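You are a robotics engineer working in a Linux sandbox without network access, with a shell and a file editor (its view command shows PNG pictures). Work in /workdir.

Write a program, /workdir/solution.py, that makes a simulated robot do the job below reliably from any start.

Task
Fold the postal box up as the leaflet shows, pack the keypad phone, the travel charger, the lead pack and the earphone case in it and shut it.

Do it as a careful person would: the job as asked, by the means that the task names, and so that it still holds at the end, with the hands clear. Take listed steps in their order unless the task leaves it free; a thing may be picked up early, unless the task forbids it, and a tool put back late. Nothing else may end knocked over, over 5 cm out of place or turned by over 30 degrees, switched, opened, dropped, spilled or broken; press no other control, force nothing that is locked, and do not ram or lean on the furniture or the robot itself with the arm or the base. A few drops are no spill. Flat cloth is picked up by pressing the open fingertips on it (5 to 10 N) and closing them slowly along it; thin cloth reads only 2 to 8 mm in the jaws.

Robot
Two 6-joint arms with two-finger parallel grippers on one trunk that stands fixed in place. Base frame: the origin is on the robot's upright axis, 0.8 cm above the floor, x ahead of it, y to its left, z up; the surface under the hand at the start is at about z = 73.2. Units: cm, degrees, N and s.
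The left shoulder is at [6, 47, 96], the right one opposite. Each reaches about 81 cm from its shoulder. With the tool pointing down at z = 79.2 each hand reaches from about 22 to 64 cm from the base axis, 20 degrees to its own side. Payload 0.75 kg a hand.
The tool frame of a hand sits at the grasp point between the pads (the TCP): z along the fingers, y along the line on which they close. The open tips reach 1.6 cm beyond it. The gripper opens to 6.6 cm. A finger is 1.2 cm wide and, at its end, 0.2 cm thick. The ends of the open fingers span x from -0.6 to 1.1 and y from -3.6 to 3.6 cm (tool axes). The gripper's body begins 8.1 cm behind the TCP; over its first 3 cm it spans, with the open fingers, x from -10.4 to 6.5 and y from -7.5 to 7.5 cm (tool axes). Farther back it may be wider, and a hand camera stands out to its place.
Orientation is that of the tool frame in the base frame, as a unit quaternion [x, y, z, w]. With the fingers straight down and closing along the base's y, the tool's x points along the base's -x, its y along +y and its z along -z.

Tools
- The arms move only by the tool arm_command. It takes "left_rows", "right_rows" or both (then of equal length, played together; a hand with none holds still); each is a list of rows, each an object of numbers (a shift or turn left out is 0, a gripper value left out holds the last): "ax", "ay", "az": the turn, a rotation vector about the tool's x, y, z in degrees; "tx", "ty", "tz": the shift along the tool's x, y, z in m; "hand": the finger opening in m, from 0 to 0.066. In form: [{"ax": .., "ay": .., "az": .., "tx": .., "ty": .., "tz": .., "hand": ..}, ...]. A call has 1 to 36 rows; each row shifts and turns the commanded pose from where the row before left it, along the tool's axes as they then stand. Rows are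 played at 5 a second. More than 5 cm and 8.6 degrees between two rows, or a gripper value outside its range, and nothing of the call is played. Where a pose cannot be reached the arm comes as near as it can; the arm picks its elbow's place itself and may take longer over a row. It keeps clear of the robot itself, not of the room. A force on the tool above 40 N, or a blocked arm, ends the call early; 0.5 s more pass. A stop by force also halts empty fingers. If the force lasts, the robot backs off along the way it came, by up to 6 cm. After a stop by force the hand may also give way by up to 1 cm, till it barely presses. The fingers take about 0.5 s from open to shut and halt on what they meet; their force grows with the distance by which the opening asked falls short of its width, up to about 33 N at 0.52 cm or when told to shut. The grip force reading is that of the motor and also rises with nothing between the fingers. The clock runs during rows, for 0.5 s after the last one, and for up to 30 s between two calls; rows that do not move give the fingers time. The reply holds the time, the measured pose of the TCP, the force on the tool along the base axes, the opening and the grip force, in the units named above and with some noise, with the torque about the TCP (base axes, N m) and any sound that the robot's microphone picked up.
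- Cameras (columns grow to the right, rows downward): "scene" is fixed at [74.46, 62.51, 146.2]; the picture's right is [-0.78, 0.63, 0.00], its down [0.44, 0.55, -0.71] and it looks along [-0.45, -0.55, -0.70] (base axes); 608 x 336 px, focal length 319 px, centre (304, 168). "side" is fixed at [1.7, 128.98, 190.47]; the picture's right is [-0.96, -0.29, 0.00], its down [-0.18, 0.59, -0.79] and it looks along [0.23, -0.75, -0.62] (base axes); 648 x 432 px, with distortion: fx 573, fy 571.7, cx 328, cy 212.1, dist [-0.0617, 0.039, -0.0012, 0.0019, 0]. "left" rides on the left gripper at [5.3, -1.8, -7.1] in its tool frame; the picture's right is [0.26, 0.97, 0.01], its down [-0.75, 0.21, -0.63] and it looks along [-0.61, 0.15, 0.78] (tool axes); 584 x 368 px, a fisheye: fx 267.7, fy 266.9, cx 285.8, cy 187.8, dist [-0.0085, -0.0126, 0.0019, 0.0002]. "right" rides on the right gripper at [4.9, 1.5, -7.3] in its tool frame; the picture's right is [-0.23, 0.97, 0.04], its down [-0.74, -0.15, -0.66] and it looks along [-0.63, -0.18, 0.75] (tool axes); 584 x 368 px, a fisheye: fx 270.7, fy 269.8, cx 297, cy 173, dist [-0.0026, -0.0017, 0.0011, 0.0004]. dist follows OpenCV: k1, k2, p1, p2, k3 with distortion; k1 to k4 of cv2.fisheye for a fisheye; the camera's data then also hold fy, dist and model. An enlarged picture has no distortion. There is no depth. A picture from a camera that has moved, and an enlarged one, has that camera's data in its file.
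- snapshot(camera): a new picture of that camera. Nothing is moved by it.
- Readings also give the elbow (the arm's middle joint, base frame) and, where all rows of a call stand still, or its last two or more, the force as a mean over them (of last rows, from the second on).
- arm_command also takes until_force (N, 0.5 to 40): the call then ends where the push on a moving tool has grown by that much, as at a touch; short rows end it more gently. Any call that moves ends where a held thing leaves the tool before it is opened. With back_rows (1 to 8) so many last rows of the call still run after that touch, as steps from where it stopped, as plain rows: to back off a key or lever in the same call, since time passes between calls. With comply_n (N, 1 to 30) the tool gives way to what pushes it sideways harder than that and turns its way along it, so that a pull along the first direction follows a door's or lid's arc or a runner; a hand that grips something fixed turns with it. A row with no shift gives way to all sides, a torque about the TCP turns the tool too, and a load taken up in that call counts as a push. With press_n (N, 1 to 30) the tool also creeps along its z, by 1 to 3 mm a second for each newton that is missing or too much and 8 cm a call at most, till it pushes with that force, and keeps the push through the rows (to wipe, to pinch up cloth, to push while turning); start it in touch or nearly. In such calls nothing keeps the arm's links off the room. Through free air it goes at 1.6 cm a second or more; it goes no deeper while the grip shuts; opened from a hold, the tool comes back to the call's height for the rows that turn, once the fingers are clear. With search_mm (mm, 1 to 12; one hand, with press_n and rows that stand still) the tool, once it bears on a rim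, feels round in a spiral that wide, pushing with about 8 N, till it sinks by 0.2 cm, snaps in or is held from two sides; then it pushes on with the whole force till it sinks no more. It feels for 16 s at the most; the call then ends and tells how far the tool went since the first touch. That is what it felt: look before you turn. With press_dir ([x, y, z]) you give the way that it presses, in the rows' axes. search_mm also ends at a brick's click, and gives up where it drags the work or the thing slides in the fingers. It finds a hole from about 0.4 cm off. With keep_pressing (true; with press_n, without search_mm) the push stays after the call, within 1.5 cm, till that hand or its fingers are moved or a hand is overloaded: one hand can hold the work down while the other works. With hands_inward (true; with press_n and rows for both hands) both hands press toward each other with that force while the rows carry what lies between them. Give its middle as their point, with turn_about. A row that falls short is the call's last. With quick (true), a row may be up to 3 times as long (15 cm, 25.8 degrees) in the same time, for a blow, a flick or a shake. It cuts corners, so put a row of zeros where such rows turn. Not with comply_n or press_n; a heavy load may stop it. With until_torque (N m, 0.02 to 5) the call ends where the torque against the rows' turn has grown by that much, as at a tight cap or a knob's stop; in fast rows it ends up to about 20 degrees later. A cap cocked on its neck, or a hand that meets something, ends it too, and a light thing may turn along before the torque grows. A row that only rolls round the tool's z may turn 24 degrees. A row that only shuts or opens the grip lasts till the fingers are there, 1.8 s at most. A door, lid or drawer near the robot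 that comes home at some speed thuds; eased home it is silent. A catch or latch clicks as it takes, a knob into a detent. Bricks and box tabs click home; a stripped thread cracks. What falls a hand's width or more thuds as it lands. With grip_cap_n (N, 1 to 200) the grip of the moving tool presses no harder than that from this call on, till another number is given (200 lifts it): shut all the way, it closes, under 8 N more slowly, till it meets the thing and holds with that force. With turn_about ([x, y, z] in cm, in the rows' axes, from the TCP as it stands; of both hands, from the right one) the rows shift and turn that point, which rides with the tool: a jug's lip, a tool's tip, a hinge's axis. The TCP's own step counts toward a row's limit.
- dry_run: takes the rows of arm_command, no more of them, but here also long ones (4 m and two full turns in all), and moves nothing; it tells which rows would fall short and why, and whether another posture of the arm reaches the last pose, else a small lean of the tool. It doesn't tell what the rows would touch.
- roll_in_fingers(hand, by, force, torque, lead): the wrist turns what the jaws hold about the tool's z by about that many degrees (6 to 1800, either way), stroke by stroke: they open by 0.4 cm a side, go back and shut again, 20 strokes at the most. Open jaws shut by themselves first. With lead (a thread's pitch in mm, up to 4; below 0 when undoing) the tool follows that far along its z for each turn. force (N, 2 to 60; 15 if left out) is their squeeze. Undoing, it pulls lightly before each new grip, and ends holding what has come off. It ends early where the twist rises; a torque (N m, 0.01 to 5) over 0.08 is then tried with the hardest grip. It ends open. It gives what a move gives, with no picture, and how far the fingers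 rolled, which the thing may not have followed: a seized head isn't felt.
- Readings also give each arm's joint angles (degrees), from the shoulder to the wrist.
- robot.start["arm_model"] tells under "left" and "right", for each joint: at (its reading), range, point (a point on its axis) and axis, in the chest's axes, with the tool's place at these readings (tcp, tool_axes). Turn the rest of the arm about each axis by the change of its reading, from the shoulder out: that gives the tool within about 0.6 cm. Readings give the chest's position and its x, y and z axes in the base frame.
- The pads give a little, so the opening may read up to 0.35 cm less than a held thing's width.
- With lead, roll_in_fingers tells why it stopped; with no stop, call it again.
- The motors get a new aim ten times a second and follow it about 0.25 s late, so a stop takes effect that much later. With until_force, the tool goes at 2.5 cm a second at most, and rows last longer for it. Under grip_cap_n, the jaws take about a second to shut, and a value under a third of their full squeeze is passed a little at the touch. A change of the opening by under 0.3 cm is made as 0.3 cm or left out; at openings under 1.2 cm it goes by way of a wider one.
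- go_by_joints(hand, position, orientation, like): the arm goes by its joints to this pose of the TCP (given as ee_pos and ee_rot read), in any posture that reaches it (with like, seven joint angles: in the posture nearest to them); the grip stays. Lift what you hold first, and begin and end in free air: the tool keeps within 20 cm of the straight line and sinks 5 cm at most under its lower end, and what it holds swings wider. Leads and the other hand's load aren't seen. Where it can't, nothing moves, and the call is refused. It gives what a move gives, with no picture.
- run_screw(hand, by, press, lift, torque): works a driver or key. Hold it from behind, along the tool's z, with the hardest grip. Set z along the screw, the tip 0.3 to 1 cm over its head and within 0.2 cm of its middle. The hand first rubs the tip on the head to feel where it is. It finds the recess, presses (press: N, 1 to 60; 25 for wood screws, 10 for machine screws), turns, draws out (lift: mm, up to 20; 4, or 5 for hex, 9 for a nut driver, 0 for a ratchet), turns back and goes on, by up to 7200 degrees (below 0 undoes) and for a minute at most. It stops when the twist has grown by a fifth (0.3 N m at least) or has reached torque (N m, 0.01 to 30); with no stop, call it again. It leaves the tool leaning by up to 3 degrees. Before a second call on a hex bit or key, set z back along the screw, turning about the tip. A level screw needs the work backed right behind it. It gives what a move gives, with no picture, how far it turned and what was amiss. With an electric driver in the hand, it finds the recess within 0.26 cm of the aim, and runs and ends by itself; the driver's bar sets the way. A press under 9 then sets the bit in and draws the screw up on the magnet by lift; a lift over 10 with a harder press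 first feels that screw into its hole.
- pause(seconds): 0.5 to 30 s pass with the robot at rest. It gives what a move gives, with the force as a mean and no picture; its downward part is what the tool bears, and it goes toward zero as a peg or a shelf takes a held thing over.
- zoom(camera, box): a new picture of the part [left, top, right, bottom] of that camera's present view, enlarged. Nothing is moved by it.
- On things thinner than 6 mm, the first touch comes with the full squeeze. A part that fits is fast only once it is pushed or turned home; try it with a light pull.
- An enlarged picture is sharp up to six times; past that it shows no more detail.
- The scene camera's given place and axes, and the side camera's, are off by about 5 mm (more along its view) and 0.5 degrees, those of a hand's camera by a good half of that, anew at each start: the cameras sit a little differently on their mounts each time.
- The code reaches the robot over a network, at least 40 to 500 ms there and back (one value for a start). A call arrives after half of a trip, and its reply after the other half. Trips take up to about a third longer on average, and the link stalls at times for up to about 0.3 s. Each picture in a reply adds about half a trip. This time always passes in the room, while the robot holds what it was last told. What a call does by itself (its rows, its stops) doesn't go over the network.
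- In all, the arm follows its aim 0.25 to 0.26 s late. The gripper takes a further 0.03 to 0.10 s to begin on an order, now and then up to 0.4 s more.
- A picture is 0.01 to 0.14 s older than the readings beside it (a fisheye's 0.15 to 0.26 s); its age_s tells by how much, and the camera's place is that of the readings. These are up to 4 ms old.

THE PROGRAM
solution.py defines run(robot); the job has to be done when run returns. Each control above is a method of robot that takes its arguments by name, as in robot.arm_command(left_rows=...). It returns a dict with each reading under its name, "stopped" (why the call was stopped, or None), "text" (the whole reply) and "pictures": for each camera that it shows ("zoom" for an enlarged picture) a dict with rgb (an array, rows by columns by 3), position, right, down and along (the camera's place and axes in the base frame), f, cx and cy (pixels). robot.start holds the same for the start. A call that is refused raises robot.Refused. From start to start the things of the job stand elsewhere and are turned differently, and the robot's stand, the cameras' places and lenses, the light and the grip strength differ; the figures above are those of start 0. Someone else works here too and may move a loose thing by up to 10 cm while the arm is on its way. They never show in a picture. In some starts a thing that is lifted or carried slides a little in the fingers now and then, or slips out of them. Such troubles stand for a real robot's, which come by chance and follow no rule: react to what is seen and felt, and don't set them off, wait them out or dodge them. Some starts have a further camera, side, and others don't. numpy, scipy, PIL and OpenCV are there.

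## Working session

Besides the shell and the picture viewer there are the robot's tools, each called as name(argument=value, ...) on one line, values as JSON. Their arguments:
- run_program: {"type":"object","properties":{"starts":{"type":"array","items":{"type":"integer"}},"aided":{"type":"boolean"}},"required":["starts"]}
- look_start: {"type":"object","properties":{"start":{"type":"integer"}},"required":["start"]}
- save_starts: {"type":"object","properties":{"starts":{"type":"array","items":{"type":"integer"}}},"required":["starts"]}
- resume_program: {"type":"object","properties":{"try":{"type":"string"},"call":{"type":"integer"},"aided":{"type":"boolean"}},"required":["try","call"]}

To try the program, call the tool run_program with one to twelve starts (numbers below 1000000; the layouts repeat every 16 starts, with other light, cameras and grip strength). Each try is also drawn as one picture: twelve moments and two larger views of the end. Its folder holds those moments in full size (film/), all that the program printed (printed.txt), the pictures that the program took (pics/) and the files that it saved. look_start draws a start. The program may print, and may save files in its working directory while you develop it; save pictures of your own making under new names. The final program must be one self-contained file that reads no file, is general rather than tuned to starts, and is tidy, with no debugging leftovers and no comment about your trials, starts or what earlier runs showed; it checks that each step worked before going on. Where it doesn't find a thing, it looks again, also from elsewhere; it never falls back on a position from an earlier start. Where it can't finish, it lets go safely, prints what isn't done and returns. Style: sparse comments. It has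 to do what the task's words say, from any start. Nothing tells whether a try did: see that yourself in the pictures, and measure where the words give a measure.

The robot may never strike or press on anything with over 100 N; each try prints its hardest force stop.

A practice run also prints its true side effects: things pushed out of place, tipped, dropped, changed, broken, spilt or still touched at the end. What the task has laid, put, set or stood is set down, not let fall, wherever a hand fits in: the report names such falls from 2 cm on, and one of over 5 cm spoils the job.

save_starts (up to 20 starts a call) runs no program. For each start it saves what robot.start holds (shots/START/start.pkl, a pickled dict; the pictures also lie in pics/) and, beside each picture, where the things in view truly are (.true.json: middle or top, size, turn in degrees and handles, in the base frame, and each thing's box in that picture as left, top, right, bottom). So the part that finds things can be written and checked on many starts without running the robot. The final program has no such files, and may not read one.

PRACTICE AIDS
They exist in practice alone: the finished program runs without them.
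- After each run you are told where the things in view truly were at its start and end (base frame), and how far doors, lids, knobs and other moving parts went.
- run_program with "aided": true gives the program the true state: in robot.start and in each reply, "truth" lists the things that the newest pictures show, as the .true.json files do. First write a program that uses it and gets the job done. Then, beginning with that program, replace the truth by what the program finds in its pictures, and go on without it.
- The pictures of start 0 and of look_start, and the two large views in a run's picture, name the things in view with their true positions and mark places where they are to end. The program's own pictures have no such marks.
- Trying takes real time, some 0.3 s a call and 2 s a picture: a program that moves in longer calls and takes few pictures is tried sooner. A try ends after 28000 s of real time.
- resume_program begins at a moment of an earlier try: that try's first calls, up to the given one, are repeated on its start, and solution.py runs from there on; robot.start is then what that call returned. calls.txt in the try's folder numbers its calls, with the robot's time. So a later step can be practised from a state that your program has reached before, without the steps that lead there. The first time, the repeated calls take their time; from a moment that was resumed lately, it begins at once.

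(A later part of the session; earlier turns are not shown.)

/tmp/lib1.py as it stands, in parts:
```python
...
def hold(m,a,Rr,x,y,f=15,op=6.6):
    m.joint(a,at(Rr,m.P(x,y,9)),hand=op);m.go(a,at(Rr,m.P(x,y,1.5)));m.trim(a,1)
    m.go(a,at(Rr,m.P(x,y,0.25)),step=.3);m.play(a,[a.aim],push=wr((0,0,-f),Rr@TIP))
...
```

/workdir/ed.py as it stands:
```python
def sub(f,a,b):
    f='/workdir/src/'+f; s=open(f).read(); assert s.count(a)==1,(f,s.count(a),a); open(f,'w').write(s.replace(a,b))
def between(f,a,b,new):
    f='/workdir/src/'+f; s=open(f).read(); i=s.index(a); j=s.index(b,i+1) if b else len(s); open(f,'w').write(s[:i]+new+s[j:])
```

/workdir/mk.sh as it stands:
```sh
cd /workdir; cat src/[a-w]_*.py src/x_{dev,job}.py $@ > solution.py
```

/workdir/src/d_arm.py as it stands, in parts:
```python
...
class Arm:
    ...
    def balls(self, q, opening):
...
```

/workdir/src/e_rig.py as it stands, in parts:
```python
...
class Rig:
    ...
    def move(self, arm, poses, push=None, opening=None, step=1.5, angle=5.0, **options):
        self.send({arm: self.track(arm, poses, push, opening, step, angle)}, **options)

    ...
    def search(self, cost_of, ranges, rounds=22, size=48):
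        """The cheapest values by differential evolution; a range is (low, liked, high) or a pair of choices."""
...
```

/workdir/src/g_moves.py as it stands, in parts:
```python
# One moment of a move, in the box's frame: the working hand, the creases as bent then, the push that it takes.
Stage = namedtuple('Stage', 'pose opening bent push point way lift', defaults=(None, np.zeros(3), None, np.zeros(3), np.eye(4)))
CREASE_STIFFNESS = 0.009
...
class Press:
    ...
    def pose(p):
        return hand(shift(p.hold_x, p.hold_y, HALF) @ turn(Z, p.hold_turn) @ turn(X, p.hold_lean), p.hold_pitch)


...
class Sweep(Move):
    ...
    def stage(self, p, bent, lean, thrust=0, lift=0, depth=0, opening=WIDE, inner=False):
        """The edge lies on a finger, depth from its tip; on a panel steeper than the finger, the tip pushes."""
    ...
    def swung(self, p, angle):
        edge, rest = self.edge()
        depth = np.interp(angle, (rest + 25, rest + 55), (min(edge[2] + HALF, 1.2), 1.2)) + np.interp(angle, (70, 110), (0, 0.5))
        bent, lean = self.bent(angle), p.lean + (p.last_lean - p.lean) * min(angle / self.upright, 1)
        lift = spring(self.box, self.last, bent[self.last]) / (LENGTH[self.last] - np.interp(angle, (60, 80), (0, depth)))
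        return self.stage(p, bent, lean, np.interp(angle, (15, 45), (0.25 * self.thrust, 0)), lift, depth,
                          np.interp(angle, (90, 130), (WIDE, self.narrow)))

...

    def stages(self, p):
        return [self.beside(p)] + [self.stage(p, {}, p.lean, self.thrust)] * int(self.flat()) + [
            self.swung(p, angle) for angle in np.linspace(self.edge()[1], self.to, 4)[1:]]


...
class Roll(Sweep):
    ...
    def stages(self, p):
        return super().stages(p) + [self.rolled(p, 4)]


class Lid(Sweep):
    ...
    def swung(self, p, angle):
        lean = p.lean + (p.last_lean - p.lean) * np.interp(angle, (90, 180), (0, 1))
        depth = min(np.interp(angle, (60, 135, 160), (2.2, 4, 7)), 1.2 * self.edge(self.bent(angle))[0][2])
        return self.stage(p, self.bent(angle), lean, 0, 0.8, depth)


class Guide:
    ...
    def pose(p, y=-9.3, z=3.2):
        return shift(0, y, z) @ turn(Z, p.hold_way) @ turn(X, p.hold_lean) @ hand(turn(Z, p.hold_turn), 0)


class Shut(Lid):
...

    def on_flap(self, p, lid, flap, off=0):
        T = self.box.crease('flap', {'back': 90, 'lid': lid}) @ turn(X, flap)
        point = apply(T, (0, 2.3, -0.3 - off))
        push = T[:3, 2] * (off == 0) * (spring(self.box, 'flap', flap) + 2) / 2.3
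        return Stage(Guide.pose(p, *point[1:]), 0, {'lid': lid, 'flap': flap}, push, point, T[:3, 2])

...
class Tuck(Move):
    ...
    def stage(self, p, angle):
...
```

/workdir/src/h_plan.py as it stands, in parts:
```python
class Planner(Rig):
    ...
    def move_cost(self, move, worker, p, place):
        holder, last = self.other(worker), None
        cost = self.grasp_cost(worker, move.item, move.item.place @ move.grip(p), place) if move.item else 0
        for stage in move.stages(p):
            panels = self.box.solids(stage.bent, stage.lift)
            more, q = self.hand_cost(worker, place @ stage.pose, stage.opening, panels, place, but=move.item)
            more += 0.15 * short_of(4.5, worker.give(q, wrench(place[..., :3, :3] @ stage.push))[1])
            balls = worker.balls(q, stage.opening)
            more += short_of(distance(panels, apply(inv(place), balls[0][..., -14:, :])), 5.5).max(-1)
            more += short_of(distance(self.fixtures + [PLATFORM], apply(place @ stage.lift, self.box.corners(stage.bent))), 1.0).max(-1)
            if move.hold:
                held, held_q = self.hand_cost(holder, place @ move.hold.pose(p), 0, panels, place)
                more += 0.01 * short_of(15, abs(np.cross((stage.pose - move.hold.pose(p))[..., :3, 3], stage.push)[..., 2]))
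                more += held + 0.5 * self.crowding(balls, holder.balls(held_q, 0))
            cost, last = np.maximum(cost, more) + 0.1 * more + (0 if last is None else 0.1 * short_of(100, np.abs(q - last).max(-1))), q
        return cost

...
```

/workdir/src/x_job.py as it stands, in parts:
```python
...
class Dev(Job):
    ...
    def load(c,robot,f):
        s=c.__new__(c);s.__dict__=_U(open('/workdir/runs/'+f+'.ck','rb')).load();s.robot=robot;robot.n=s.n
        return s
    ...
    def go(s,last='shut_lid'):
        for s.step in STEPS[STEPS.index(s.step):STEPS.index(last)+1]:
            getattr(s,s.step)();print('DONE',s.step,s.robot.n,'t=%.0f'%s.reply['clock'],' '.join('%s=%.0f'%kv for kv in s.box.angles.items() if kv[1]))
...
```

```bash
cd /workdir; python - <<'EOF'
from ed import *
sub('g_moves.py',"point way lift', defaults=(None, np.zeros(3), None, np.zeros(3), np.eye(4)))","point way lift held', defaults=(None, np.zeros(3), None, np.zeros(3), np.eye(4), ()))")
sub('h_plan.py',"place @ move.hold.pose(p), 0,","place @ move.hold.pose(p, *stage.held), 0,")
sub('g_moves.py',"    def on_flap(","""    def stages(self, p):
        return super().stages(p) + [self.swung(p, self.ENTRY)._replace(held=(-12, 10))]

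    def on_flap(""")
sub('h_plan.py',"""balls(held_q, 0))
""","""balls(held_q, 0))
                q = np.concatenate([q, held_q], -1)
""")
EOF
cat > /tmp/m.py <<'EOF'
def main(robot):
    Dev(robot).go('raise_sides')
EOF
bash mk.sh /tmp/m.py; export OMP_NUM_THREADS=1; (python fake.py 0 1 2 3 4 5 6 7 8 9 10 11 12 13 14 15 > /tmp/f1.txt 2>&1 &) ; sleep 3
```

```text
(no output)
```

run_program(starts=[6,17,28], aided=true)

```text
start 6: the program ran to its end; ended at 419 s after 272 calls; force stops 1, the hardest at 46 N; side effects: none; picture: runs/070_start6/film.png
truly, at the start (base frame, cm): postal box middle [42.6, 4.8, 75.0], turned -170.0 degrees; keypad phone middle [28.9, 32.0, 75.7], turned 128.0 degrees; postal box inside top [42.6, 4.6, 75.1], turned -170.0 degrees; travel charger middle [50.0, 32.9, 75.8], turned 174.0 degrees; lead pack middle [46.4, -41.3, 75.8], turned -123.0 degrees; earphone case middle [38.7, -36.0, 75.8], turned -59.0 degrees; postal box right front ear middle [27.2, 13.6, 75.0], turned to -0.0 degrees (shut 90.0, open 0.0); postal box right lid wing middle [33.9, -19.1, 75.0], turned to 0.0 degrees (shut 90.0, open 0.0); postal box right side middle [29.1, 2.5, 75.0], turned to 0.0 degrees (shut 90.0, open 0.0); postal box right back ear middle [31.0, -8.4, 75.0], turned to 0.0 degrees (shut 90.0, open 0.0); postal box front wall middle [40.7, 15.7, 75.0], turned to -0.0 degrees (shut 90.0, open 0.0); postal box wall top middle [40.2, 18.5, 75.0], turned to -0.0 degrees (shut 90.0, open 0.0); postal box lid middle [46.2, -16.6, 75.0], turned to 0.0 degrees (shut 90.0, open 0.0); postal box inner wall middle [39.7, 21.2, 75.0], turned to -0.0 degrees (shut 90.0, open 0.0); postal box back wall middle [44.4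, -6.2, 75.0], turned to -0.0 degrees (shut 90.0, open 0.0); postal box lid flap middle [48.0, -26.6, 75.0], turned to 0.0 degrees (shut 90.0, open 0.0)
truly, at the end (base frame, cm): postal box middle [40.0, 9.2, 75.0], turned -158.0 degrees; keypad phone middle [28.9, 32.0, 75.7], turned 128.0 degrees; postal box inside top [40.1, 9.1, 75.1], turned -158.0 degrees; travel charger middle [50.0, 32.9, 75.8], turned 174.0 degrees; lead pack middle [46.4, -41.3, 75.8], turned -123.0 degrees; earphone case middle [38.7, -36.0, 75.8], turned -59.0 degrees; postal box right side middle [29.9, 5.0, 77.4], turned to 93.3 degrees (shut 90.0, open 0.0); postal box right front ear middle [24.1, 14.1, 77.5], turned to -41.1 degrees (shut 90.0, open 0.0); postal box right back ear middle [32.1, -5.3, 77.5], turned to -41.1 degrees (shut 90.0, open 0.0); postal box front wall middle [35.8, 19.5, 75.0], turned to 0.1 degrees (shut 90.0, open 0.0); postal box wall top middle [34.8, 22.1, 75.0], turned to 0.0 degrees (shut 90.0, open 0.0); postal box inner wall middle [33.7, 24.6, 75.0], turned to -0.0 degrees (shut 90.0, open 0.0); postal box left side middle [50.4, 13.5, 77.4], turned to 88.6 degrees (shut 90.0, open 0.0); postal box left front ear middle [48.0, 24.0, 77.4], turned to -35.7 degrees (shut 90.0, open 0.0); postal box back wall middle [44.3, -1.1, 75.0], turned to -0.0 degrees (shut 90.0, open 0.0); postal box right lid wing middle [36.7, -16.0, 75.0], turned to 0.0 degrees (shut 90.0, open 0.0)
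truly, parts that move: postal box right front ear turns from 90 (shut) to 0 (open) degrees: -0 at the start, -77 to -0 on the way, -41.1 at the end; postal box right lid wing turns from 90 (shut) to 0 (open) degrees: 0 at the start, 0 to 0 on the way, 0 at the end; postal box right side turns from 90 (shut) to 0 (open) degrees: 0 at the start, 0 to 160.5 on the way, 93.3 at the end; postal box right back ear turns from 90 (shut) to 0 (open) degrees: 0 at the start, -77 to 0 on the way, -41.1 at the end; postal box front wall turns from 90 (shut) to 0 (open) degrees: -0 at the start, -0 to 0.1 on the way, 0.1 at the end; postal box wall top turns from 90 (shut) to 0 (open) degrees: -0 at the start, -0 to -0 on the way, 0 at the end; postal box lid turns from 90 (shut) to 0 (open) degrees: 0 at the start, 0 to 0 on the way, 0 at the end; postal box inner wall turns from 90 (shut) to 0 (open) degrees: -0 at the start, -0 to -0 on the way, -0 at the end

start 17: the program ran to its end; ended at 446 s after 309 calls; force stops 0; side effects: none; picture: runs/070_start17/film.png
truly, at the start (base frame, cm): postal box middle [44.1, -1.0, 75.1], turned -172.0 degrees; keypad phone middle [52.5, -42.3, 75.7], turned -91.0 degrees; postal box inside top [44.2, -1.2, 75.2], turned -172.0 degrees; travel charger middle [38.2, 28.1, 76.0], turned 116.0 degrees; lead pack middle [28.1, 26.5, 75.9], turned -83.0 degrees; earphone case middle [67.6, -35.5, 75.9], turned -66.0 degrees; postal box right back ear middle [32.2, -13.8, 75.1], turned to 0.0 degrees (shut 90.0, open 0.0); postal box right lid wing middle [34.6, -24.5, 75.1], turned to 0.0 degrees (shut 90.0, open 0.0); postal box right front ear middle [29.2, 8.3, 75.1], turned to -0.0 degrees (shut 90.0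, open 0.0); postal box right side middle [30.7, -2.8, 75.1], turned to 0.0 degrees (shut 90.0, open 0.0); postal box back wall middle [45.6, -12.0, 75.1], turned to -0.0 degrees (shut 90.0, open 0.0); postal box lid middle [47.1, -22.5, 75.1], turned to 0.0 degrees (shut 90.0, open 0.0); postal box front wall middle [42.7, 10.0, 75.1], turned to -0.0 degrees (shut 90.0, open 0.0); postal box wall top middle [42.3, 12.8, 75.1], turned to -0.0 degrees (shut 90.0, open 0.0); postal box inner wall middle [41.9, 15.5, 75.1], turned to -0.0 degrees (shut 90.0, open 0.0); postal box lid flap middle [48.4, -32.6, 75.1], turned to 0.0 degrees (shut 90.0, open 0.0)
truly, at the end (base frame, cm): postal box middle [39.3, 0.6, 75.1], turned -166.0 degrees; keypad phone middle [52.5, -42.3, 75.7], turned -91.0 degrees; postal box inside top [39.3, 0.5, 75.2], turned -166.0 degrees; travel charger middle [33.7, 41.5, 76.0], turned 119.0 degrees; lead pack middle [44.8, 42.8, 75.9], turned -80.0 degrees; earphone case middle [67.6, -35.5, 75.9], turned -66.0 degrees; postal box right side middle [28.1, -2.2, 77.5], turned to 81.4 degrees (shut 90.0, open 0.0); postal box left front ear middle [48.3, 14.4, 77.4], turned to -15.9 degrees (shut 90.0, open 0.0); postal box front wall middle [36.5, 11.4, 75.1], turned to 0.1 degrees (shut 90.0, open 0.0); postal box right front ear middle [23.9, 7.9, 77.3], turned to -32.1 degrees (shut 90.0, open 0.0); postal box wall top middle [35.8, 14.1, 75.1], turned to -0.0 degrees (shut 90.0, open 0.0); postal box back wall middle [42.0, -10.2, 75.1], turned to -0.0 degrees (shut 90.0, open 0.0); postal box left side middle [50.3, 3.4, 77.5], turned to 83.7 degrees (shut 90.0, open 0.0); postal box right back ear middle [29.2, -12.9, 77.3], turned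 to -34.4 degrees (shut 90.0, open 0.0); postal box inner wall middle [35.1, 16.8, 75.1], turned to -0.0 degrees (shut 90.0, open 0.0); postal box left back ear middle [53.8, -7.0, 77.4], turned to -15.9 degrees (shut 90.0, open 0.0)
truly, parts that move: postal box right back ear turns from 90 (shut) to 0 (open) degrees: 0 at the start, -76.6 to 0 on the way, -34.4 at the end; postal box right lid wing turns from 90 (shut) to 0 (open) degrees: 0 at the start, 0 to 0 on the way, 0 at the end; postal box right front ear turns from 90 (shut) to 0 (open) degrees: -0 at the start, -76.7 to -0 on the way, -32.1 at the end; postal box right side turns from 90 (shut) to 0 (open) degrees: 0 at the start, 0 to 160.5 on the way, 81.4 at the end; postal box back wall turns from 90 (shut) to 0 (open) degrees: -0 at the start, -0 to -0 on the way, -0 at the end; postal box lid turns from 90 (shut) to 0 (open) degrees: 0 at the start, 0 to 0 on the way, 0 at the end; postal box front wall turns from 90 (shut) to 0 (open) degrees: -0 at the start, -0 to 0.1 on the way, 0.1 at the end; postal box wall top turns from 90 (shut) to 0 (open) degrees: -0 at the start, -0 to -0 on the way, -0 at the end

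start 28: the program ran to its end; ended at 510 s after 314 calls; force stops 1, the hardest at 40 N; side effects: none; picture: runs/070_start28/film.png
truly, at the start (base frame, cm): postal box middle [42.2, -2.1, 73.6], turned -176.0 degrees; keypad phone middle [43.6, 25.2, 74.2], turned 86.0 degrees; postal box inside top [42.2, -2.2, 73.7], turned -176.0 degrees; travel charger middle [47.7, -45.6, 74.5], turned 55.0 degrees; lead pack middle [63.3, 21.8, 74.5], turned -115.0 degrees; earphone case middle [59.1, -34.2, 74.4], turned -70.0 degrees; postal box back wall middle [42.9, -13.2, 73.6], turned to -0.0 degrees (shut 90.0, open 0.0); postal box lid middle [43.5, -23.7, 73.6], turned to 0.0 degrees (shut 90.0, open 0.0); postal box right back ear middle [29.3, -13.9, 73.6], turned to 0.0 degrees (shut 90.0, open 0.0); postal box right lid wing middle [31.0, -24.8, 73.6], turned to 0.0 degrees (shut 90.0, open 0.0); postal box right front ear middle [27.9, 8.3, 73.6], turned to -0.0 degrees (shut 90.0, open 0.0); postal box wall top middle [41.3, 11.8, 73.6], turned to -0.0 degrees (shut 90.0, open 0.0); postal box inner wall middle [41.2, 14.6, 73.6], turned to -0.0 degrees (shut 90.0, open 0.0); postal box front wall middle [41.5, 9.1, 73.6], turned to -0.0 degrees (shut 90.0, open 0.0); postal box lid flap middle [44.2, -33.9, 73.6], turned to 0.0 degrees (shut 90.0, open 0.0); postal box right side middle [28.6, -2.9, 73.6], turned to 0.0 degrees (shut 90.0, open 0.0)
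truly, at the end (base frame, cm): postal box middle [41.6, 7.9, 73.6], turned -160.0 degrees; keypad phone middle [44.2, 41.0, 74.2], turned 87.0 degrees; postal box inside top [41.7, 7.8, 73.7], turned -160.0 degrees; travel charger middle [47.7, -45.6, 74.5], turned 55.0 degrees; lead pack middle [63.3, 21.8, 74.5], turned -115.0 degrees; earphone case middle [59.9, -40.2, 74.4], turned -72.0 degrees; postal box left side middle [52.2, 11.8, 76.0], turned to 85.5 degrees (shut 90.0, open 0.0); postal box left back ear middle [57.0, 2.0, 75.9], turned to -22.5 degrees (shut 90.0, open 0.0); postal box back wall middle [45.4, -2.5, 73.6], turned to 0.0 degrees (shut 90.0, open 0.0); postal box left front ear middle [49.5, 22.6, 75.9], turned to -22.5 degrees (shut 90.0, open 0.0); postal box lid middle [49.1, -12.5, 73.6], turned to -0.0 degrees (shut 90.0, open 0.0); postal box left lid wing middle [61.0, -8.4, 73.6], turned to 0.0 degrees (shut 90.0, open 0.0); postal box right back ear middle [33.1, -6.4, 76.0], turned to -37.1 degrees (shut 90.0, open 0.0); postal box right side middle [31.0, 4.1, 76.0], turned to 87.9 degrees (shut 90.0, open 0.0); postal box front wall middle [37.8, 18.4, 73.6], turned to 0.0 degrees (shut 90.0, open 0.0); postal box wall top middle [36.8, 21.0, 73.6], turned to 0.0 degrees (shut 90.0, open 0.0)
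truly, parts that move: postal box back wall turns from 90 (shut) to 0 (open) degrees: -0 at the start, -0.1 to -0 on the way, 0 at the end; postal box lid turns from 90 (shut) to 0 (open) degrees: 0 at the start, 0 to 0.1 on the way, -0 at the end; postal box right back ear turns from 90 (shut) to 0 (open) degrees: 0 at the start, -75.7 to 0 on the way, -37.1 at the end; postal box right lid wing turns from 90 (shut) to 0 (open) degrees: 0 at the start, 0 to 0 on the way, 0 at the end; postal box right front ear turns from 90 (shut) to 0 (open) degrees: -0 at the start, -75.8 to -0 on the way, -37.1 at the end; postal box wall top turns from 90 (shut) to 0 (open) degrees: -0 at the start, -0 to -0 on the way, 0 at the end; postal box inner wall turns from 90 (shut) to 0 (open) degrees: -0 at the start, -0 to -0 on the way, -0 at the end; postal box front wall turns from 90 (shut) to 0 (open) degrees: -0 at the start, -0 to 0.1 on the way, 0 at the end
```

```bash
cd /workdir; for s in 6 17 28; do echo == $s; grep -v '^    \.' runs/070_start$s/dev.txt | sed 's/ plan .*fault/ plan fault/'| cut -c1-170; done
```

```text
== 6
survey 64 [-0.22  0.04  0.15]
DONE survey 64 t=127 
CK 64 Sweep side+ 171 t=127
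 plan fault=0.0 score=0.3 right
  look 75 [42.4  4.8] -170.0 d0.02 ag0.91  
  look 89 [43.3  5.1] -168.0 d0.09 ag0.91  side+=5/5
  look 102 [43.7  5.2] -168.0 d0.07 ag0.90  side+=12/12
  look 125 [44.   5.2] -168.0 d0.09 ag0.80  side+=87/88 back ear+=0/-38! front ear+=0/-38!
CK 125 Sweep side- 171 t=214
 place [44.   5.2] -168.0 -> [37.6  7.2] -156.0 fault 0.1
  look 134 [44.   5.1] -168.0 d0.08 ag0.83  back ear+=0/-38! front ear+=0/-38!
  look 146 [38.2  7. ] -156.0 d0.00 ag0.81  back ear+=0/-38! front ear+=0/-38!
 plan fault=0.1 score=0.3 left
trying again: a move ended early: right hand out of reach, approached as far as the arm can: row 4 (row 4: the arm would meet the robot's body; short by 0.3 cm and 0.0 de
  look 157 [36.4  5.5] -155.0 d0.09 ag0.81  side-=-0/0 front ear+=0/-38! back ear+=0/-38!
CK 157 Sweep side- 173 t=260
 plan fault=0.2 score=0.3 left
  look 168 [38.3  8.6] -156.0 d0.03 ag0.90  back ear+=0/-38! front ear+=0/-38!
trying again: the box has moved
  look 174 [38.2  8.1] -155.0 d0.06 ag0.86  side-=-0/0 back ear+=0/-38! front ear+=0/-38!
CK 174 Sweep side- 175 t=278
 plan fault=0.2 score=0.3 left
trying again: a move ended early: stopped in row 6 (right hand): the force on the tool passed its limit at 46 N (the readings are from after the stop); the commanded pose
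  look 185 [40.   9.4] -158.0 d0.05 ag0.89  side-=0/0 back ear+=0/-36! front ear+=0/-38!
CK 185 Sweep side- 177 t=292
 plan fault=0.1 score=0.3 left
  look 195 [40.   9.4] -158.0 d0.06 ag0.87  back ear+=0/-36! front ear+=0/-38!
  look 208 [39.9  9.1] -158.0 d0.05 ag0.86  side-=7/7 back ear+=0/-36! front ear+=0/-38!
  look 232 [39.8  9.3] -158.0 d0.06 ag0.71 UNSURE side-=88/89 front ear-=0/-36! back ear+=0/-36! front ear+=0/-38! back ear-=0/-36!
  look 234 [39.8  9.3] -158.0 d0.08 ag0.72 UNSURE side-=88/89 front ear-=0/-36! back ear-=0/-36! back ear+=0/-36!
  look 236 [39.8  9.3] -158.0 d0.07 ag0.69 UNSURE side-=88/89 front ear-=0/-36! back ear-=0/-36! back ear+=0/-36!
CK 238 Sweep side+ 173 t=370
 plan fault=0.0 score=0.1 right
  look 248 [39.9  9.2] -158.0 d0.07 ag0.72  front ear-=0/-36! back ear+=0/-36! back ear-=0/-36! front ear+=0/-38!
  look 268 [39.9  9.2] -158.0 d0.05 ag0.70 UNSURE side+=92/93 back ear+=0/-41! front ear-=0/-36! front ear+=0/-41! back ear-=0/-36!
  look 270 [39.9  9.2] -158.0 d0.06 ag0.69 UNSURE side+=92/93 back ear+=0/-41! front ear+=0/-41! front ear-=0/-36!
  look 272 [39.9  9.2] -158.0 d0.06 ag0.68  side+=92/93 front ear+=0/-41! back ear+=0/-41! front ear-=0/-36!
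DONE raise_sides 272 t=418 side+=92 side-=88
== 17
  item 90 lead pack calls 26 err [-0.1  0.2] -1 [0.4 0.4] box [ 12.2 -29.5] tilt 0
survey 90 [-0.09 -0.34  0.04]
DONE survey 90 t=139 
CK 90 Sweep side+ 171 t=139
 plan fault=0.0 score=0.3 right
  look 102 [44.  -1.3] -173.0 d0.03 ag0.96  
  look 115 [44.6 -0.9] -171.0 d0.02 ag0.97  side+=2/2
  look 128 [45.4 -0.8] -169.0 d0.05 ag0.96  side+=9/9
  look 150 [45.4 -0.7] -169.0 d0.11 ag0.79 UNSURE side+=113/87! back ear+=0/-37! front ear+=0/-37!
  look 152 [45.4 -0.7] -169.0 d0.12 ag0.76 UNSURE side+=113/87! back ear+=0/-37! front ear+=0/-37!
  look 154 [45.4 -0.7] -169.0 d0.13 ag0.75 UNSURE side+=111/87! front ear+=0/-37! back ear+=0/-37!
CK 156 Sweep side- 171 t=230
 place [45.4 -0.7] -169.0 -> [35.4 13.1] -163.0 fault 0.3
  item 162 lead pack calls 2 err [0.1 0.2] 0 [0.4 0.4] box [ 12.  -29.6] tilt 0
 transfer 162 lead pack [28.2 26.1] -> [45.  42.4] dx=16.8 dy=16.3 yaw=2.9 along=-0.0 pitch=0.5 spin=0.0 flip=180.0 fault=0.0 score=0.1 left
  item 184 travel charger calls 2 err [ 0.4 -0.3] -1 [-0.5 -0. ] box [  1.9 -29.7] tilt 0
 transfer 184 travel charger [38.1 28.1] -> [33.5 40.9] dx=-4.5 dy=12.8 yaw=5.0 along=-0.0 pitch=-1.6 spin=180.0 flip=0.0 fault=0.0 score=0.0 left
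  look 209 [45.4 -0.8] -169.0 d0.08 ag0.79  side+=114/87! front ear+=0/-37! back ear+=0/-37!
  look 221 [41.6 -0.1] -167.0 d0.06 ag0.89  front ear+=0/-38! side+=113/84! back ear+=0/-37!
 place [41.6 -0.1] -167.0 -> [33.5 14.1] -169.0 fault 0.0
  look 230 [41.6 -0.1] -167.0 d0.06 ag0.80  side+=116/84! front ear+=0/-38! back ear+=0/-37!
  look 242 [39.8  0.4] -166.0 d0.11 ag0.88  front ear+=0/-32! side+=114/81! back ear+=0/-34!
 plan fault=0.4 score=0.9 left
  look 254 [39.8  0.4] -166.0 d0.04 ag0.84  side+=113/81! front ear+=0/-32! back ear+=0/-34!
  look 267 [39.7  0.3] -166.0 d0.07 ag0.81  side-=3/4 side+=111/81! front ear+=0/-32! back ear+=0/-34!
  look 280 [39.4  0.2] -167.0 d0.11 ag0.81  side-=14/14 side+=110/81! front ear+=0/-32! back ear+=0/-34!
  look 303 [39.2  0.4] -166.0 d0.11 ag0.66 UNSURE side-=113/84! front ear-=0/-16! side+=109/81! front ear+=0/-32! back ear+=0/-34! back ear-=0/-16!
  look 305 [39.2  0.4] -166.0 d0.09 ag0.63 UNSURE side-=113/84! side+=108/81! front ear+=0/-32! front ear-=0/-16! back ear+=0/-34! back ear-=0/-16!
  look 307 [39.2  0.4] -166.0 d0.07 ag0.61 UNSURE side-=113/84! side+=106/81! front ear-=0/-16! front ear+=0/-32! back ear+=0/-34! back ear-=0/-16!
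DONE raise_sides 309 t=446 side+=106 side-=113
== 28
survey 65 [-0.25  0.24  0.02]
DONE survey 65 t=126 
CK 65 Sweep side+ 171 t=126
 place [41.9 -1.9] -177.0 -> [47.6 -3.1] 171.0 fault 0.1
  item 71 earphone case calls 2 err [-0.4 -0.1] 0 [ 0.  -0.2] box [-15.   33.1] tilt 0
 transfer 71 earphone case [ 58.9 -34. ] -> [ 59.8 -40.1] dx=0.9 dy=-6.1 yaw=-0.9 along=-0.0 pitch=-3.2 spin=0.0 flip=0.0 fault=0.0 score=0.0 right
  look 96 [42.  -1.9] -177.0 d0.04 ag0.91  
  look 109 [43.1 -2.7] -176.0 d0.04 ag0.79  
 plan fault=0.1 score=0.5 right
  look 120 [43.1 -2.6] -176.0 d0.07 ag0.78  
  look 134 [42.8 -2.3] -176.0 d0.18 ag0.87  side+=-0/0
trying again: a move ended early: stopped in row 2 (right hand): the force on the tool passed its limit at 40 N (the readings are from after the stop); the commanded pose
  look 148 [42.8 -2.3] -176.0 d0.11 ag0.84  side+=0/0
CK 148 Sweep side+ 173 t=258
 plan fault=0.2 score=0.6 left
  look 159 [42.8 -2.4] -176.0 d0.08 ag0.78  
  look 173 [42.5 -2.7] -176.0 d0.18 ag0.82 UNSURE side+=6/1!
  look 186 [42.9 -3. ] -175.0 d0.10 ag0.83 UNSURE side+=34/33
  look 206 [43.2 -2.9] -175.0 d0.15 ag0.76 UNSURE side+=88/89 front ear+=0/-37! back ear+=0/-37!
  look 208 [43.2 -2.9] -175.0 d0.13 ag0.78  side+=88/89 front ear+=0/-37! back ear+=0/-37!
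CK 208 Sweep side- 171 t=349
 place [43.2 -2.9] -175.0 -> [40.9  9.1] -157.0 fault 0.3
  item 214 keypad phone calls 2 err [0.2 0.2] 0 [0.3 0.2] box [ -2.6 -28. ] tilt 0
 transfer 214 keypad phone [43.4 25.3] -> [44.2 40.9] dx=0.8 dy=15.7 yaw=0.9 along=-0.0 pitch=-0.2 spin=180.0 flip=180.0 fault=0.0 score=0.0 left
  look 238 [43.1 -2.7] -175.0 d0.06 ag0.75  front ear+=0/-37! back ear+=0/-37!
  look 250 [41.6  8.5] -159.0 d0.10 ag0.73  front ear+=0/-37! back ear+=0/-37!
 plan fault=0.2 score=0.4 left
  look 261 [41.5  8.5] -159.0 d0.20 ag0.87  back ear+=0/-37! front ear+=0/-37!
  look 273 [41.4  8.3] -159.0 d0.15 ag0.85  side-=5/6 back ear+=0/-37! front ear+=0/-37!
  look 286 [41.2  8.1] -160.0 d0.19 ag0.84  side-=17/18 back ear+=0/-37! front ear+=0/-37!
  look 308 [41.3  8.2] -160.0 d0.14 ag0.64 UNSURE side-=106/86! front ear-=0/-22! back ear+=0/-37! front ear+=0/-37! back ear-=0/-22!
  look 310 [41.3  8.2] -160.0 d0.14 ag0.63 UNSURE side-=107/86! front ear-=0/-22! back ear+=0/-37! front ear+=0/-37! back ear-=0/-22!
  look 312 [41.3  8.2] -160.0 d0.16 ag0.64 UNSURE side-=85/86 back ear-=0/-22! front ear-=0/-22! back ear+=0/-37!
DONE raise_sides 314 t=510 side+=86 side-=85
```

```bash
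cd /workdir; cat > fsum.py <<'EOF'
import re,sys
cur='';out=[]
for l in (l for f in sys.argv[1:] for l in open(f)):
    if l.startswith('====='): n=dict(place=0,transfer=0);out=[]
    elif l.startswith('CK'): cur=' '.join(l.split()[2:-1])
    elif l.startswith(' place'): n['place']+=1
    elif l.startswith(' plan') or l.startswith(' transfer'):
        n['transfer']+=l.startswith(' tr');f=float(re.search(r'fault=([\d.]+)',l)[1])
        if f>=.5 and not(l.startswith(' tr') and cur.startswith('Put')): out.append(f'{cur}{"(aside)" if l.startswith(" tr") else ""}:{f}')
    elif 'LIMIT' in l: out.append(cur+l.strip()[-52:])
    elif l.startswith('END'): print(l.strip(),n,out)
    elif not l.startswith('DONE'): out.append(l.strip()[:80])
EOF
python fsum.py /tmp/f1.txt | cut -c1-600
```

```text
END 0 shut_lid cpu 84 calls 442 rows 3988 {'place': 7, 'transfer': 6} ['Sweep side+ 171:0.5']
END 1 shut_lid cpu 74 calls 384 rows 3566 {'place': 4, 'transfer': 4} ['Put earphone case:0.7', "Shut back 172'attempt', 'shut', 'move'] 357.0 [0. 0. 0. 0. 0. 4.]", "Shut back 172empt', 'shut', 'together'] 359.0 [0. 0. 0. 0. 0. 5.]"]
END 2 shut_lid cpu 94 calls 436 rows 4072 {'place': 8, 'transfer': 5} ['Tuck front ear- 163(aside):0.5', "Shut back 172'attempt', 'shut', 'move'] 356.0 [0. 0. 0. 0. 0. 3.]", "Shut back 172empt', 'shut', 'together'] 359.0 [0. 0. 0. 0. 0. 5.]"]
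END 3 shut_lid cpu 65 calls 398 rows 3670 {'place': 3, 'transfer': 5} ["Put keypad phoneansfer', 'transfer', 'move'] 6.0 [0. 7. 0. 0. 0. 0.]", "Shut back 172'attempt', 'shut', 'move'] 357.0 [0. 0. 0. 0. 0. 5.]", "Shut back 172empt', 'shut', 'together'] 359.0 [0. 0. 0. 0. 0. 5.]"]
END 4 shut_lid cpu 97 calls 445 rows 4010 {'place': 8, 'transfer': 6} ['Sweep side+ 171:1.1', "Shut back 172'attempt', 'shut', 'move'] 354.0 [0. 0. 0. 0. 0. 5.]", "Shut back 172empt', 'shut', 'together'] 358.0 [0. 0. 0. 0. 0. 4.]", "Shut back 172empt', 'withdraw', 'move'] 357.0 [0. 0. 0. 0. 0. 5.]"]
END 5 shut_lid cpu 78 calls 430 rows 4074 {'place': 5, 'transfer': 6} ['Put travel charger:0.5', "Shut back 172'attempt', 'shut', 'move'] 356.0 [0. 0. 0. 0. 0. 5.]", "Shut back 172empt', 'shut', 'together'] 359.0 [0. 0. 0. 0. 0. 5.]"]
END 6 shut_lid cpu 71 calls 405 rows 3792 {'place': 5, 'transfer': 4} ["Shut back 172'attempt', 'shut', 'move'] 357.0 [0. 0. 0. 0. 0. 5.]", "Shut back 172empt', 'shut', 'together'] 359.0 [0. 0. 0. 0. 0. 5.]"]
```

```bash
cd /workdir; cat > lg.py <<'EOF'
# python lg.py RUN first last
import sys,pickle,numpy as np
L=pickle.load(open(f'/workdir/runs/{sys.argv[1]}/log.pkl','rb'))
for name,kw,r,n in L:
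    if int(sys.argv[2])<=n<=int(sys.argv[3]) and name=='arm_command':
        b=[t for t in r.get('truth',[]) if t['name']=='postal box']
        print(n,' | '.join(f"{s[0].upper()}{len(kw[s+'_rows'])} {np.round(r[s+'_ee_pos'],1).tolist()} F{np.round(r[s+'_force']).astype(int).tolist()} w{r[s+'_grip_width']}"+(f" q{np.round(r[s+'_joint angles']).astype(int).tolist()}" if len(sys.argv)>4 else '') for s in('left','right') if s+'_rows' in kw),'box',b and (b[0]['centre'],b[0]['yaw']),*[l[:330] for l in r['text'].split('\n') if any(w in l for w in('short','stopped','click','thud'))])
EOF
python lg.py 070_start6 147 190 q; echo; python lg.py 070_start28 92 104;echo; python lg.py 070_start28 110 143;grep '^    \.' runs/070_start28/dev.txt | head -12; echo; python lg.py 070_start17 204 217
```

```text
147 R34 [31.6, 5.6, 83.1] F[-3, -10, 2] w0.0 q[69, 47, 0, 63, -17, 60, -101] box ([38.4, 6.9, 75.0], -156.0)
148 R4 [33.0, 6.0, 77.4] F[-7, -14, 3] w0.0 q[68, 54, 0, 60, -17, 55, -102] box ([38.4, 6.9, 75.0], -156.0)
149 R1 [33.0, 6.3, 77.7] F[-7, -16, 4] w0.0 q[68, 55, 0, 59, -17, 56, -102] box ([38.4, 6.9, 75.0], -156.0)
150 R1 [33.0, 6.5, 77.7] F[3, 8, 0] w0.0 q[68, 55, 0, 59, -17, 55, -102] box ([38.4, 6.9, 75.0], -156.0)
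151 R3 [33.2, 6.5, 76.7] F[-7, -15, 3] w0.0 q[68, 56, 0, 58, -17, 55, -102] box ([38.4, 6.9, 75.0], -156.0)
152 R6 [33.3, 6.4, 76.6] F[4, 2, 20] w0.0 q[66, 56, 0, 58, -13, 55, -102] box ([38.4, 6.9, 75.0], -156.0) right hand out of reach, approached as far as the arm can: row 4 (row 4: the arm would meet the robot's body; short by 0.3 cm and 0.0 degrees)
153 R5 [30.0, 4.1, 79.0] F[6, 16, -5] w0.0 q[68, 50, 0, 63, -11, 62, -101] box ([36.6, 5.5, 75.0], -155.0)
158 R5 [30.8, 0.2, 79.2] F[6, 12, -5] w0.0 q[61, 40, 0, 83, 6, 45, -138] box ([36.6, 5.5, 75.0], -155.0)
159 R4 [31.6, 2.4, 76.5] F[-8, -17, 28] w0.0 q[61, 46, 0, 78, 7, 41, -139] box ([37.4, 7.0, 75.0], -156.0)
160 R1 [32.0, 3.2, 76.5] F[-7, -11, 18] w0.0 q[61, 47, 0, 77, 6, 40, -139] box ([37.9, 7.8, 75.0], -156.0)
161 R1 [32.2, 3.5, 76.5] F[-1, 0, 8] w0.0 q[61, 47, 0, 77, 6, 39, -139] box ([38.2, 8.1, 75.0], -156.0)
162 R4 [32.6, 4.0, 76.5] F[-8, -13, 20] w0.0 q[61, 48, 0, 76, 6, 38, -139] box ([38.5, 8.6, 75.0], -156.0)
163 R3 [32.6, 4.0, 76.5] F[4, 10, 39] w0.0 q[62, 47, 0, 76, 4, 38, -138] box ([38.5, 8.6, 75.0], -156.0)
164 L7 [46.6, 15.8, 82.7] F[10, -6, -4] w6.6 q[31, 30, 0, 98, 30, 35, -58] box ([38.5, 8.6, 75.0], -156.0)
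169 R3 [32.6, 4.0, 76.5] F[-3, -5, 11] w0.0 q[61, 48, 0, 76, 5, 38, -139] box ([38.5, 8.6, 75.0], -156.0)
170 R5 [32.8, 1.0, 80.9] F[7, 12, -5] w0.0 q[60, 39, 0, 81, 4, 43, -138] box ([38.4, 8.1, 75.0], -155.0)
175 R5 [30.5, 3.7, 79.3] F[-4, -14, 3] w0.0 q[69, 49, 0, 66, -17, 59, -108] box ([38.4, 8.1, 75.0], -155.0)
176 R4 [32.1, 5.0, 76.7] F[-10, -16, 27] w0.0 q[68, 54, 0, 62, -18, 55, -108] box ([38.8, 8.7, 75.0], -156.0)
177 R1 [32.5, 5.6, 76.7] F[-9, -12, 20] w0.0 q[68, 54, 0, 62, -19, 54, -108] box ([39.2, 9.1, 75.0], -157.0)
178 R1 [33.3, 5.8, 76.7] F[-4, 3, 12] w0.0 q[68, 54, 0, 62, -19, 52, -108] box ([39.9, 9.4, 75.0], -157.0)
179 R3 [33.7, 6.0, 76.7] F[-11, -11, 21] w0.0 q[67, 55, 0, 61, -19, 52, -108] box ([40.2, 9.5, 75.0], -158.0)
180 R6 [33.8, 6.0, 76.7] F[-3, -6, 0] w0.0 q[66, 55, 0, 61, -15, 52, -108] box ([40.2, 9.4, 75.0], -158.0) stopped in row 6 (right hand): the force on the tool passed its limit at 46 N (the readings are from after the stop); the commanded pose is now the measured one
181 R5 [32.0, 4.9, 82.8] F[8, 16, -5] w0.0 q[68, 45, 0, 66, -14, 56, -108] box ([40.2, 9.4, 75.0], -158.0)
186 R3 [34.4, 5.4, 82.7] F[7, 16, -5] w0.0 q[63, 44, 0, 69, -5, 47, -114] box ([40.2, 9.4, 75.0], -158.0)
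187 R4 [35.3, 7.1, 77.6] F[-8, -13, 3] w0.0 q[63, 53, 0, 62, -5, 44, -114] box ([40.2, 9.4, 75.0], -158.0)
188 R1 [35.4, 7.3, 77.7] F[-8, -15, 3] w0.0 q[63, 53, 0, 62, -5, 45, -114] box ([40.2, 9.4, 75.0], -158.0)
189 R3 [35.7, 7.6, 76.6] F[-7, -13, 4] w0.0 q[63, 55, 0, 60, -5, 44, -114] box ([40.2, 9.4, 75.0], -158.0)
190 R3 [35.7, 7.4, 76.6] F[3, 5, 21] w0.0 q[62, 56, 0, 60, -4, 45, -114] box ([40.1, 9.3, 75.0], -158.0)

92 R23 [43.2, -23.3, 82.2] F[10, 5, -4] w6.6 box ([42.2, -2.1, 73.6], -176.0)
97 R4 [43.3, -23.2, 76.6] F[2, 2, 3] w6.6 box ([42.2, -2.1, 73.6], -176.0)
98 R1 [43.2, -23.3, 76.5] F[2, 0, 2] w6.6 box ([42.2, -2.1, 73.6], -176.0)
99 R1 [43.1, -23.3, 76.4] F[2, 2, 2] w6.6 box ([42.2, -2.1, 73.6], -176.0)
100 R4 [43.1, -23.3, 75.5] F[1, 1, 2] w6.6 box ([42.2, -2.1, 73.6], -176.0)
101 R2 [43.1, -23.4, 75.4] F[1, 1, 9] w6.6 box ([42.2, -2.1, 73.6], -176.0)
102 R8 [43.8, -24.2, 75.4] F[-11, -1, 11] w6.6 box ([43.4, -2.8, 73.6], -176.0)
103 R1 [43.8, -24.1, 75.4] F[-3, -2, -3] w6.6 box ([43.4, -2.9, 73.6], -176.0)
104 R2 [43.9, -24.1, 75.4] F[-4, -2, -2] w6.6 box ([43.4, -2.9, 73.6], -176.0)

110 L19 [46.4, 4.6, 81.0] F[-12, 9, 3] w0.0 box ([43.4, -2.9, 73.6], -176.0)
111 L4 [45.6, 1.5, 76.1] F[-12, 11, 5] w0.0 box ([43.4, -2.9, 73.6], -176.0)
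112 L1 [45.9, 1.2, 76.3] F[-3, 3, 3] w0.0 box ([43.4, -2.9, 73.6], -176.0)
113 L1 [45.6, 1.3, 76.0] F[6, -3, -2] w0.0 box ([43.4, -2.9, 73.6], -176.0)
114 L4 [45.4, 0.8, 75.4] F[-12, 11, 5] w0.0 box ([43.4, -2.9, 73.6], -176.0)
115 L11 [45.3, 0.8, 75.3] F[-3, -3, 22] w0.0 box ([43.4, -2.8, 73.6], -176.0)
116 R12 [29.2, -4.2, 82.6] F[-4, -10, 2] w6.6 box ([43.4, -2.8, 73.6], -176.0)
121 R4 [29.7, -3.5, 76.9] F[-4, -10, 4] w6.6 box ([43.4, -2.8, 73.6], -176.0)
122 R1 [29.5, -3.2, 77.1] F[-5, -10, 3] w6.6 box ([43.4, -2.8, 73.6], -176.0)
123 R3 [29.6, -3.1, 75.9] F[-5, -9, 4] w6.6 box ([43.4, -2.8, 73.6], -176.0)
124 L12 [45.2, 0.9, 75.3] F[3, -2, 22] w0.0 | R12 [28.8, -3.2, 76.1] F[-15, 5, 1] w6.6 box ([43.3, -2.7, 73.6], -176.0)
125 L6 [45.2, 0.9, 75.3] F[3, -2, 21] w0.0 | R6 [28.8, -3.2, 76.1] F[-19, 0, -15] w6.6 box ([43.3, -2.7, 73.6], -176.0)
126 L6 [45.2, 0.9, 75.3] F[12, -8, 19] w0.0 | R6 [28.8, -3.2, 76.1] F[-20, 8, -27] w6.6 box ([43.3, -2.7, 73.6], -176.0)
127 L4 [45.1, 0.9, 75.3] F[8, -6, 21] w0.0 | R4 [28.8, -3.2, 76.2] F[-19, 8, -32] w6.6 box ([43.3, -2.6, 73.6], -176.0)
128 L2 [45.0, 1.0, 75.3] F[1, 2, 16] w0.0 | R2 [28.8, -3.2, 76.2] F[-16, 11, -31] w6.6 box ([43.1, -2.6, 73.6], -176.0)
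129 L1 [44.9, 1.1, 75.4] F[7, -1, 19] w0.0 | R1 [28.8, -3.2, 76.3] F[-19, 5, -33] w6.6 box ([43.0, -2.6, 73.6], -176.0)
130 L11 [45.0, 1.1, 75.3] F[3, -6, 24] w0.0 | R11 [29.5, -3.0, 75.9] F[-7, -9, 3] w6.6 box ([43.2, -2.5, 73.6], -176.0)
135 R1 [29.3, -3.0, 76.8] F[6, 8, -6] w6.6 box ([43.2, -2.5, 73.6], -176.0)
136 R1 [29.2, -3.0, 77.1] F[7, 8, -6] w6.6 box ([43.2, -2.5, 73.6], -176.0)
137 R3 [29.2, -2.8, 76.1] F[-4, -10, 2] w6.6 box ([43.2, -2.5, 73.6], -176.0)
138 L13 [45.0, 1.1, 75.3] F[0, 4, 23] w0.0 | R13 [28.8, -3.3, 76.0] F[-17, 6, 0] w6.6 box ([43.2, -2.5, 73.6], -176.0)
139 L6 [45.0, 1.1, 75.3] F[12, -7, 22] w0.0 | R6 [28.7, -3.2, 76.0] F[-18, 8, -15] w6.6 box ([43.2, -2.5, 73.6], -176.0)
140 L6 [45.0, 1.1, 75.3] F[4, 1, 21] w0.0 | R6 [28.7, -3.2, 76.1] F[-17, 7, -26] w6.6 box ([43.2, -2.5, 73.6], -176.0)
141 L4 [45.0, 1.1, 75.3] F[6, -3, 22] w0.0 | R4 [28.8, -3.2, 76.2] F[-16, 11, -34] w6.6 box ([43.2, -2.5, 73.6], -176.0)
142 L2 [45.0, 1.1, 75.4] F[-3, 3, 2] w0.0 | R2 [28.7, -3.1, 76.2] F[1, 3, 0] w6.6 box ([43.2, -2.5, 73.6], -176.0) stopped in row 2 (right hand): the force on the tool passed its limit at 40 N (the readings are from after the stop); the commanded pose is now the measured one
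143 L5 [45.8, 4.3, 81.0] F[13, -11, -5] w0.0 box ([43.2, -2.5, 73.6], -176.0)
    . 102   e [ 0.4 -0.3 -0. ] w 6.6 m0.0  box [-1.1  0.8 -0. ] 0 0 
    . 124   e [ 0.4  0.1 -0.3] w 6.6 m0.0  box [ 0.  -0.2 -0. ] 0 0 
    . 125 side+ 9/0  e [ 0.6  0.1 -0.9] w 6.6 m0.0  box [ 0.  -0.2 -0. ] 0 0 
    . 126 side+ 21/0  e [ 0.8  0.1 -1.9] w 6.6 m3.0  box [ 0.  -0.2 -0. ] 0 0 
    . 127 side+ 28/0  e [ 1.   0.  -2.3] w 6.6 m7.3  box [ 0.  -0.3 -0. ] 0 0 
    . 128 side+ 28/0  e [ 1.   0.1 -2.3] w 6.6 m12.3  box [ 0.2 -0.3 -0. ] 0 0 
    . 129 side+ 28/0  e [ 1.   0.1 -2.3] w 6.6 m14.0  box [ 0.3 -0.3 -0. ] 0 0 
    . 130   e [ 0.1 -0.1  0. ] w 6.6 m0.0  box [ 0.1 -0.4 -0. ] 0 0 
    . 138   e [ 0.2  0.4 -0.4] w 6.6 m0.0  box [-0.2 -0.  -0. ] 0 0 
    . 139 side+ 9/0  e [ 0.3  0.4 -1. ] w 6.6 m0.0  box [-0.2 -0.  -0. ] 0 0 
    . 140 side+ 21/0  e [ 0.5  0.4 -1.9] w 6.6 m2.9  box [-0.2 -0.  -0. ] 0 0 
    . 141 side+ 28/0  e [ 0.7  0.4 -2.4] w 6.6 m7.2  box [-0.2 -0.  -0. ] 0 0 

204 L36 [38.8, 0.7, 84.7] F[-8, 10, 0] w3.89 box ([45.6, -0.4, 75.1], -169.0)
205 L1 [38.5, 0.3, 84.6] F[-14, 17, 0] w3.89 box ([45.6, -0.4, 75.1], -169.0)
210 L3 [37.3, -0.5, 81.6] F[2, 0, 3] w3.89 box ([45.6, -0.4, 75.1], -169.0)
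211 L1 [37.3, -0.4, 81.4] F[3, -3, 3] w3.89 box ([45.6, -0.4, 75.1], -169.0)
212 L1 [37.3, -0.4, 81.4] F[3, -1, 1] w3.89 box ([45.6, -0.4, 75.1], -169.0)
213 L3 [36.6, -1.2, 80.2] F[7, -5, 17] w3.98 box ([45.7, -0.8, 75.1], -169.0)
214 L2 [37.4, -1.3, 80.6] F[-3, 7, 15] w0.0 box ([45.9, -1.1, 75.1], -169.0)
215 L15 [25.9, 11.8, 78.7] F[6, -9, -6] w0.0 box ([41.8, 0.2, 75.1], -167.0)
216 L2 [25.9, 11.8, 78.7] F[4, -7, -6] w4.01 box ([41.7, 0.2, 75.1], -167.0)
217 L5 [28.0, 13.6, 85.0] F[-1, 0, -5] w4.01 box ([41.7, 0.2, 75.1], -167.0)
```

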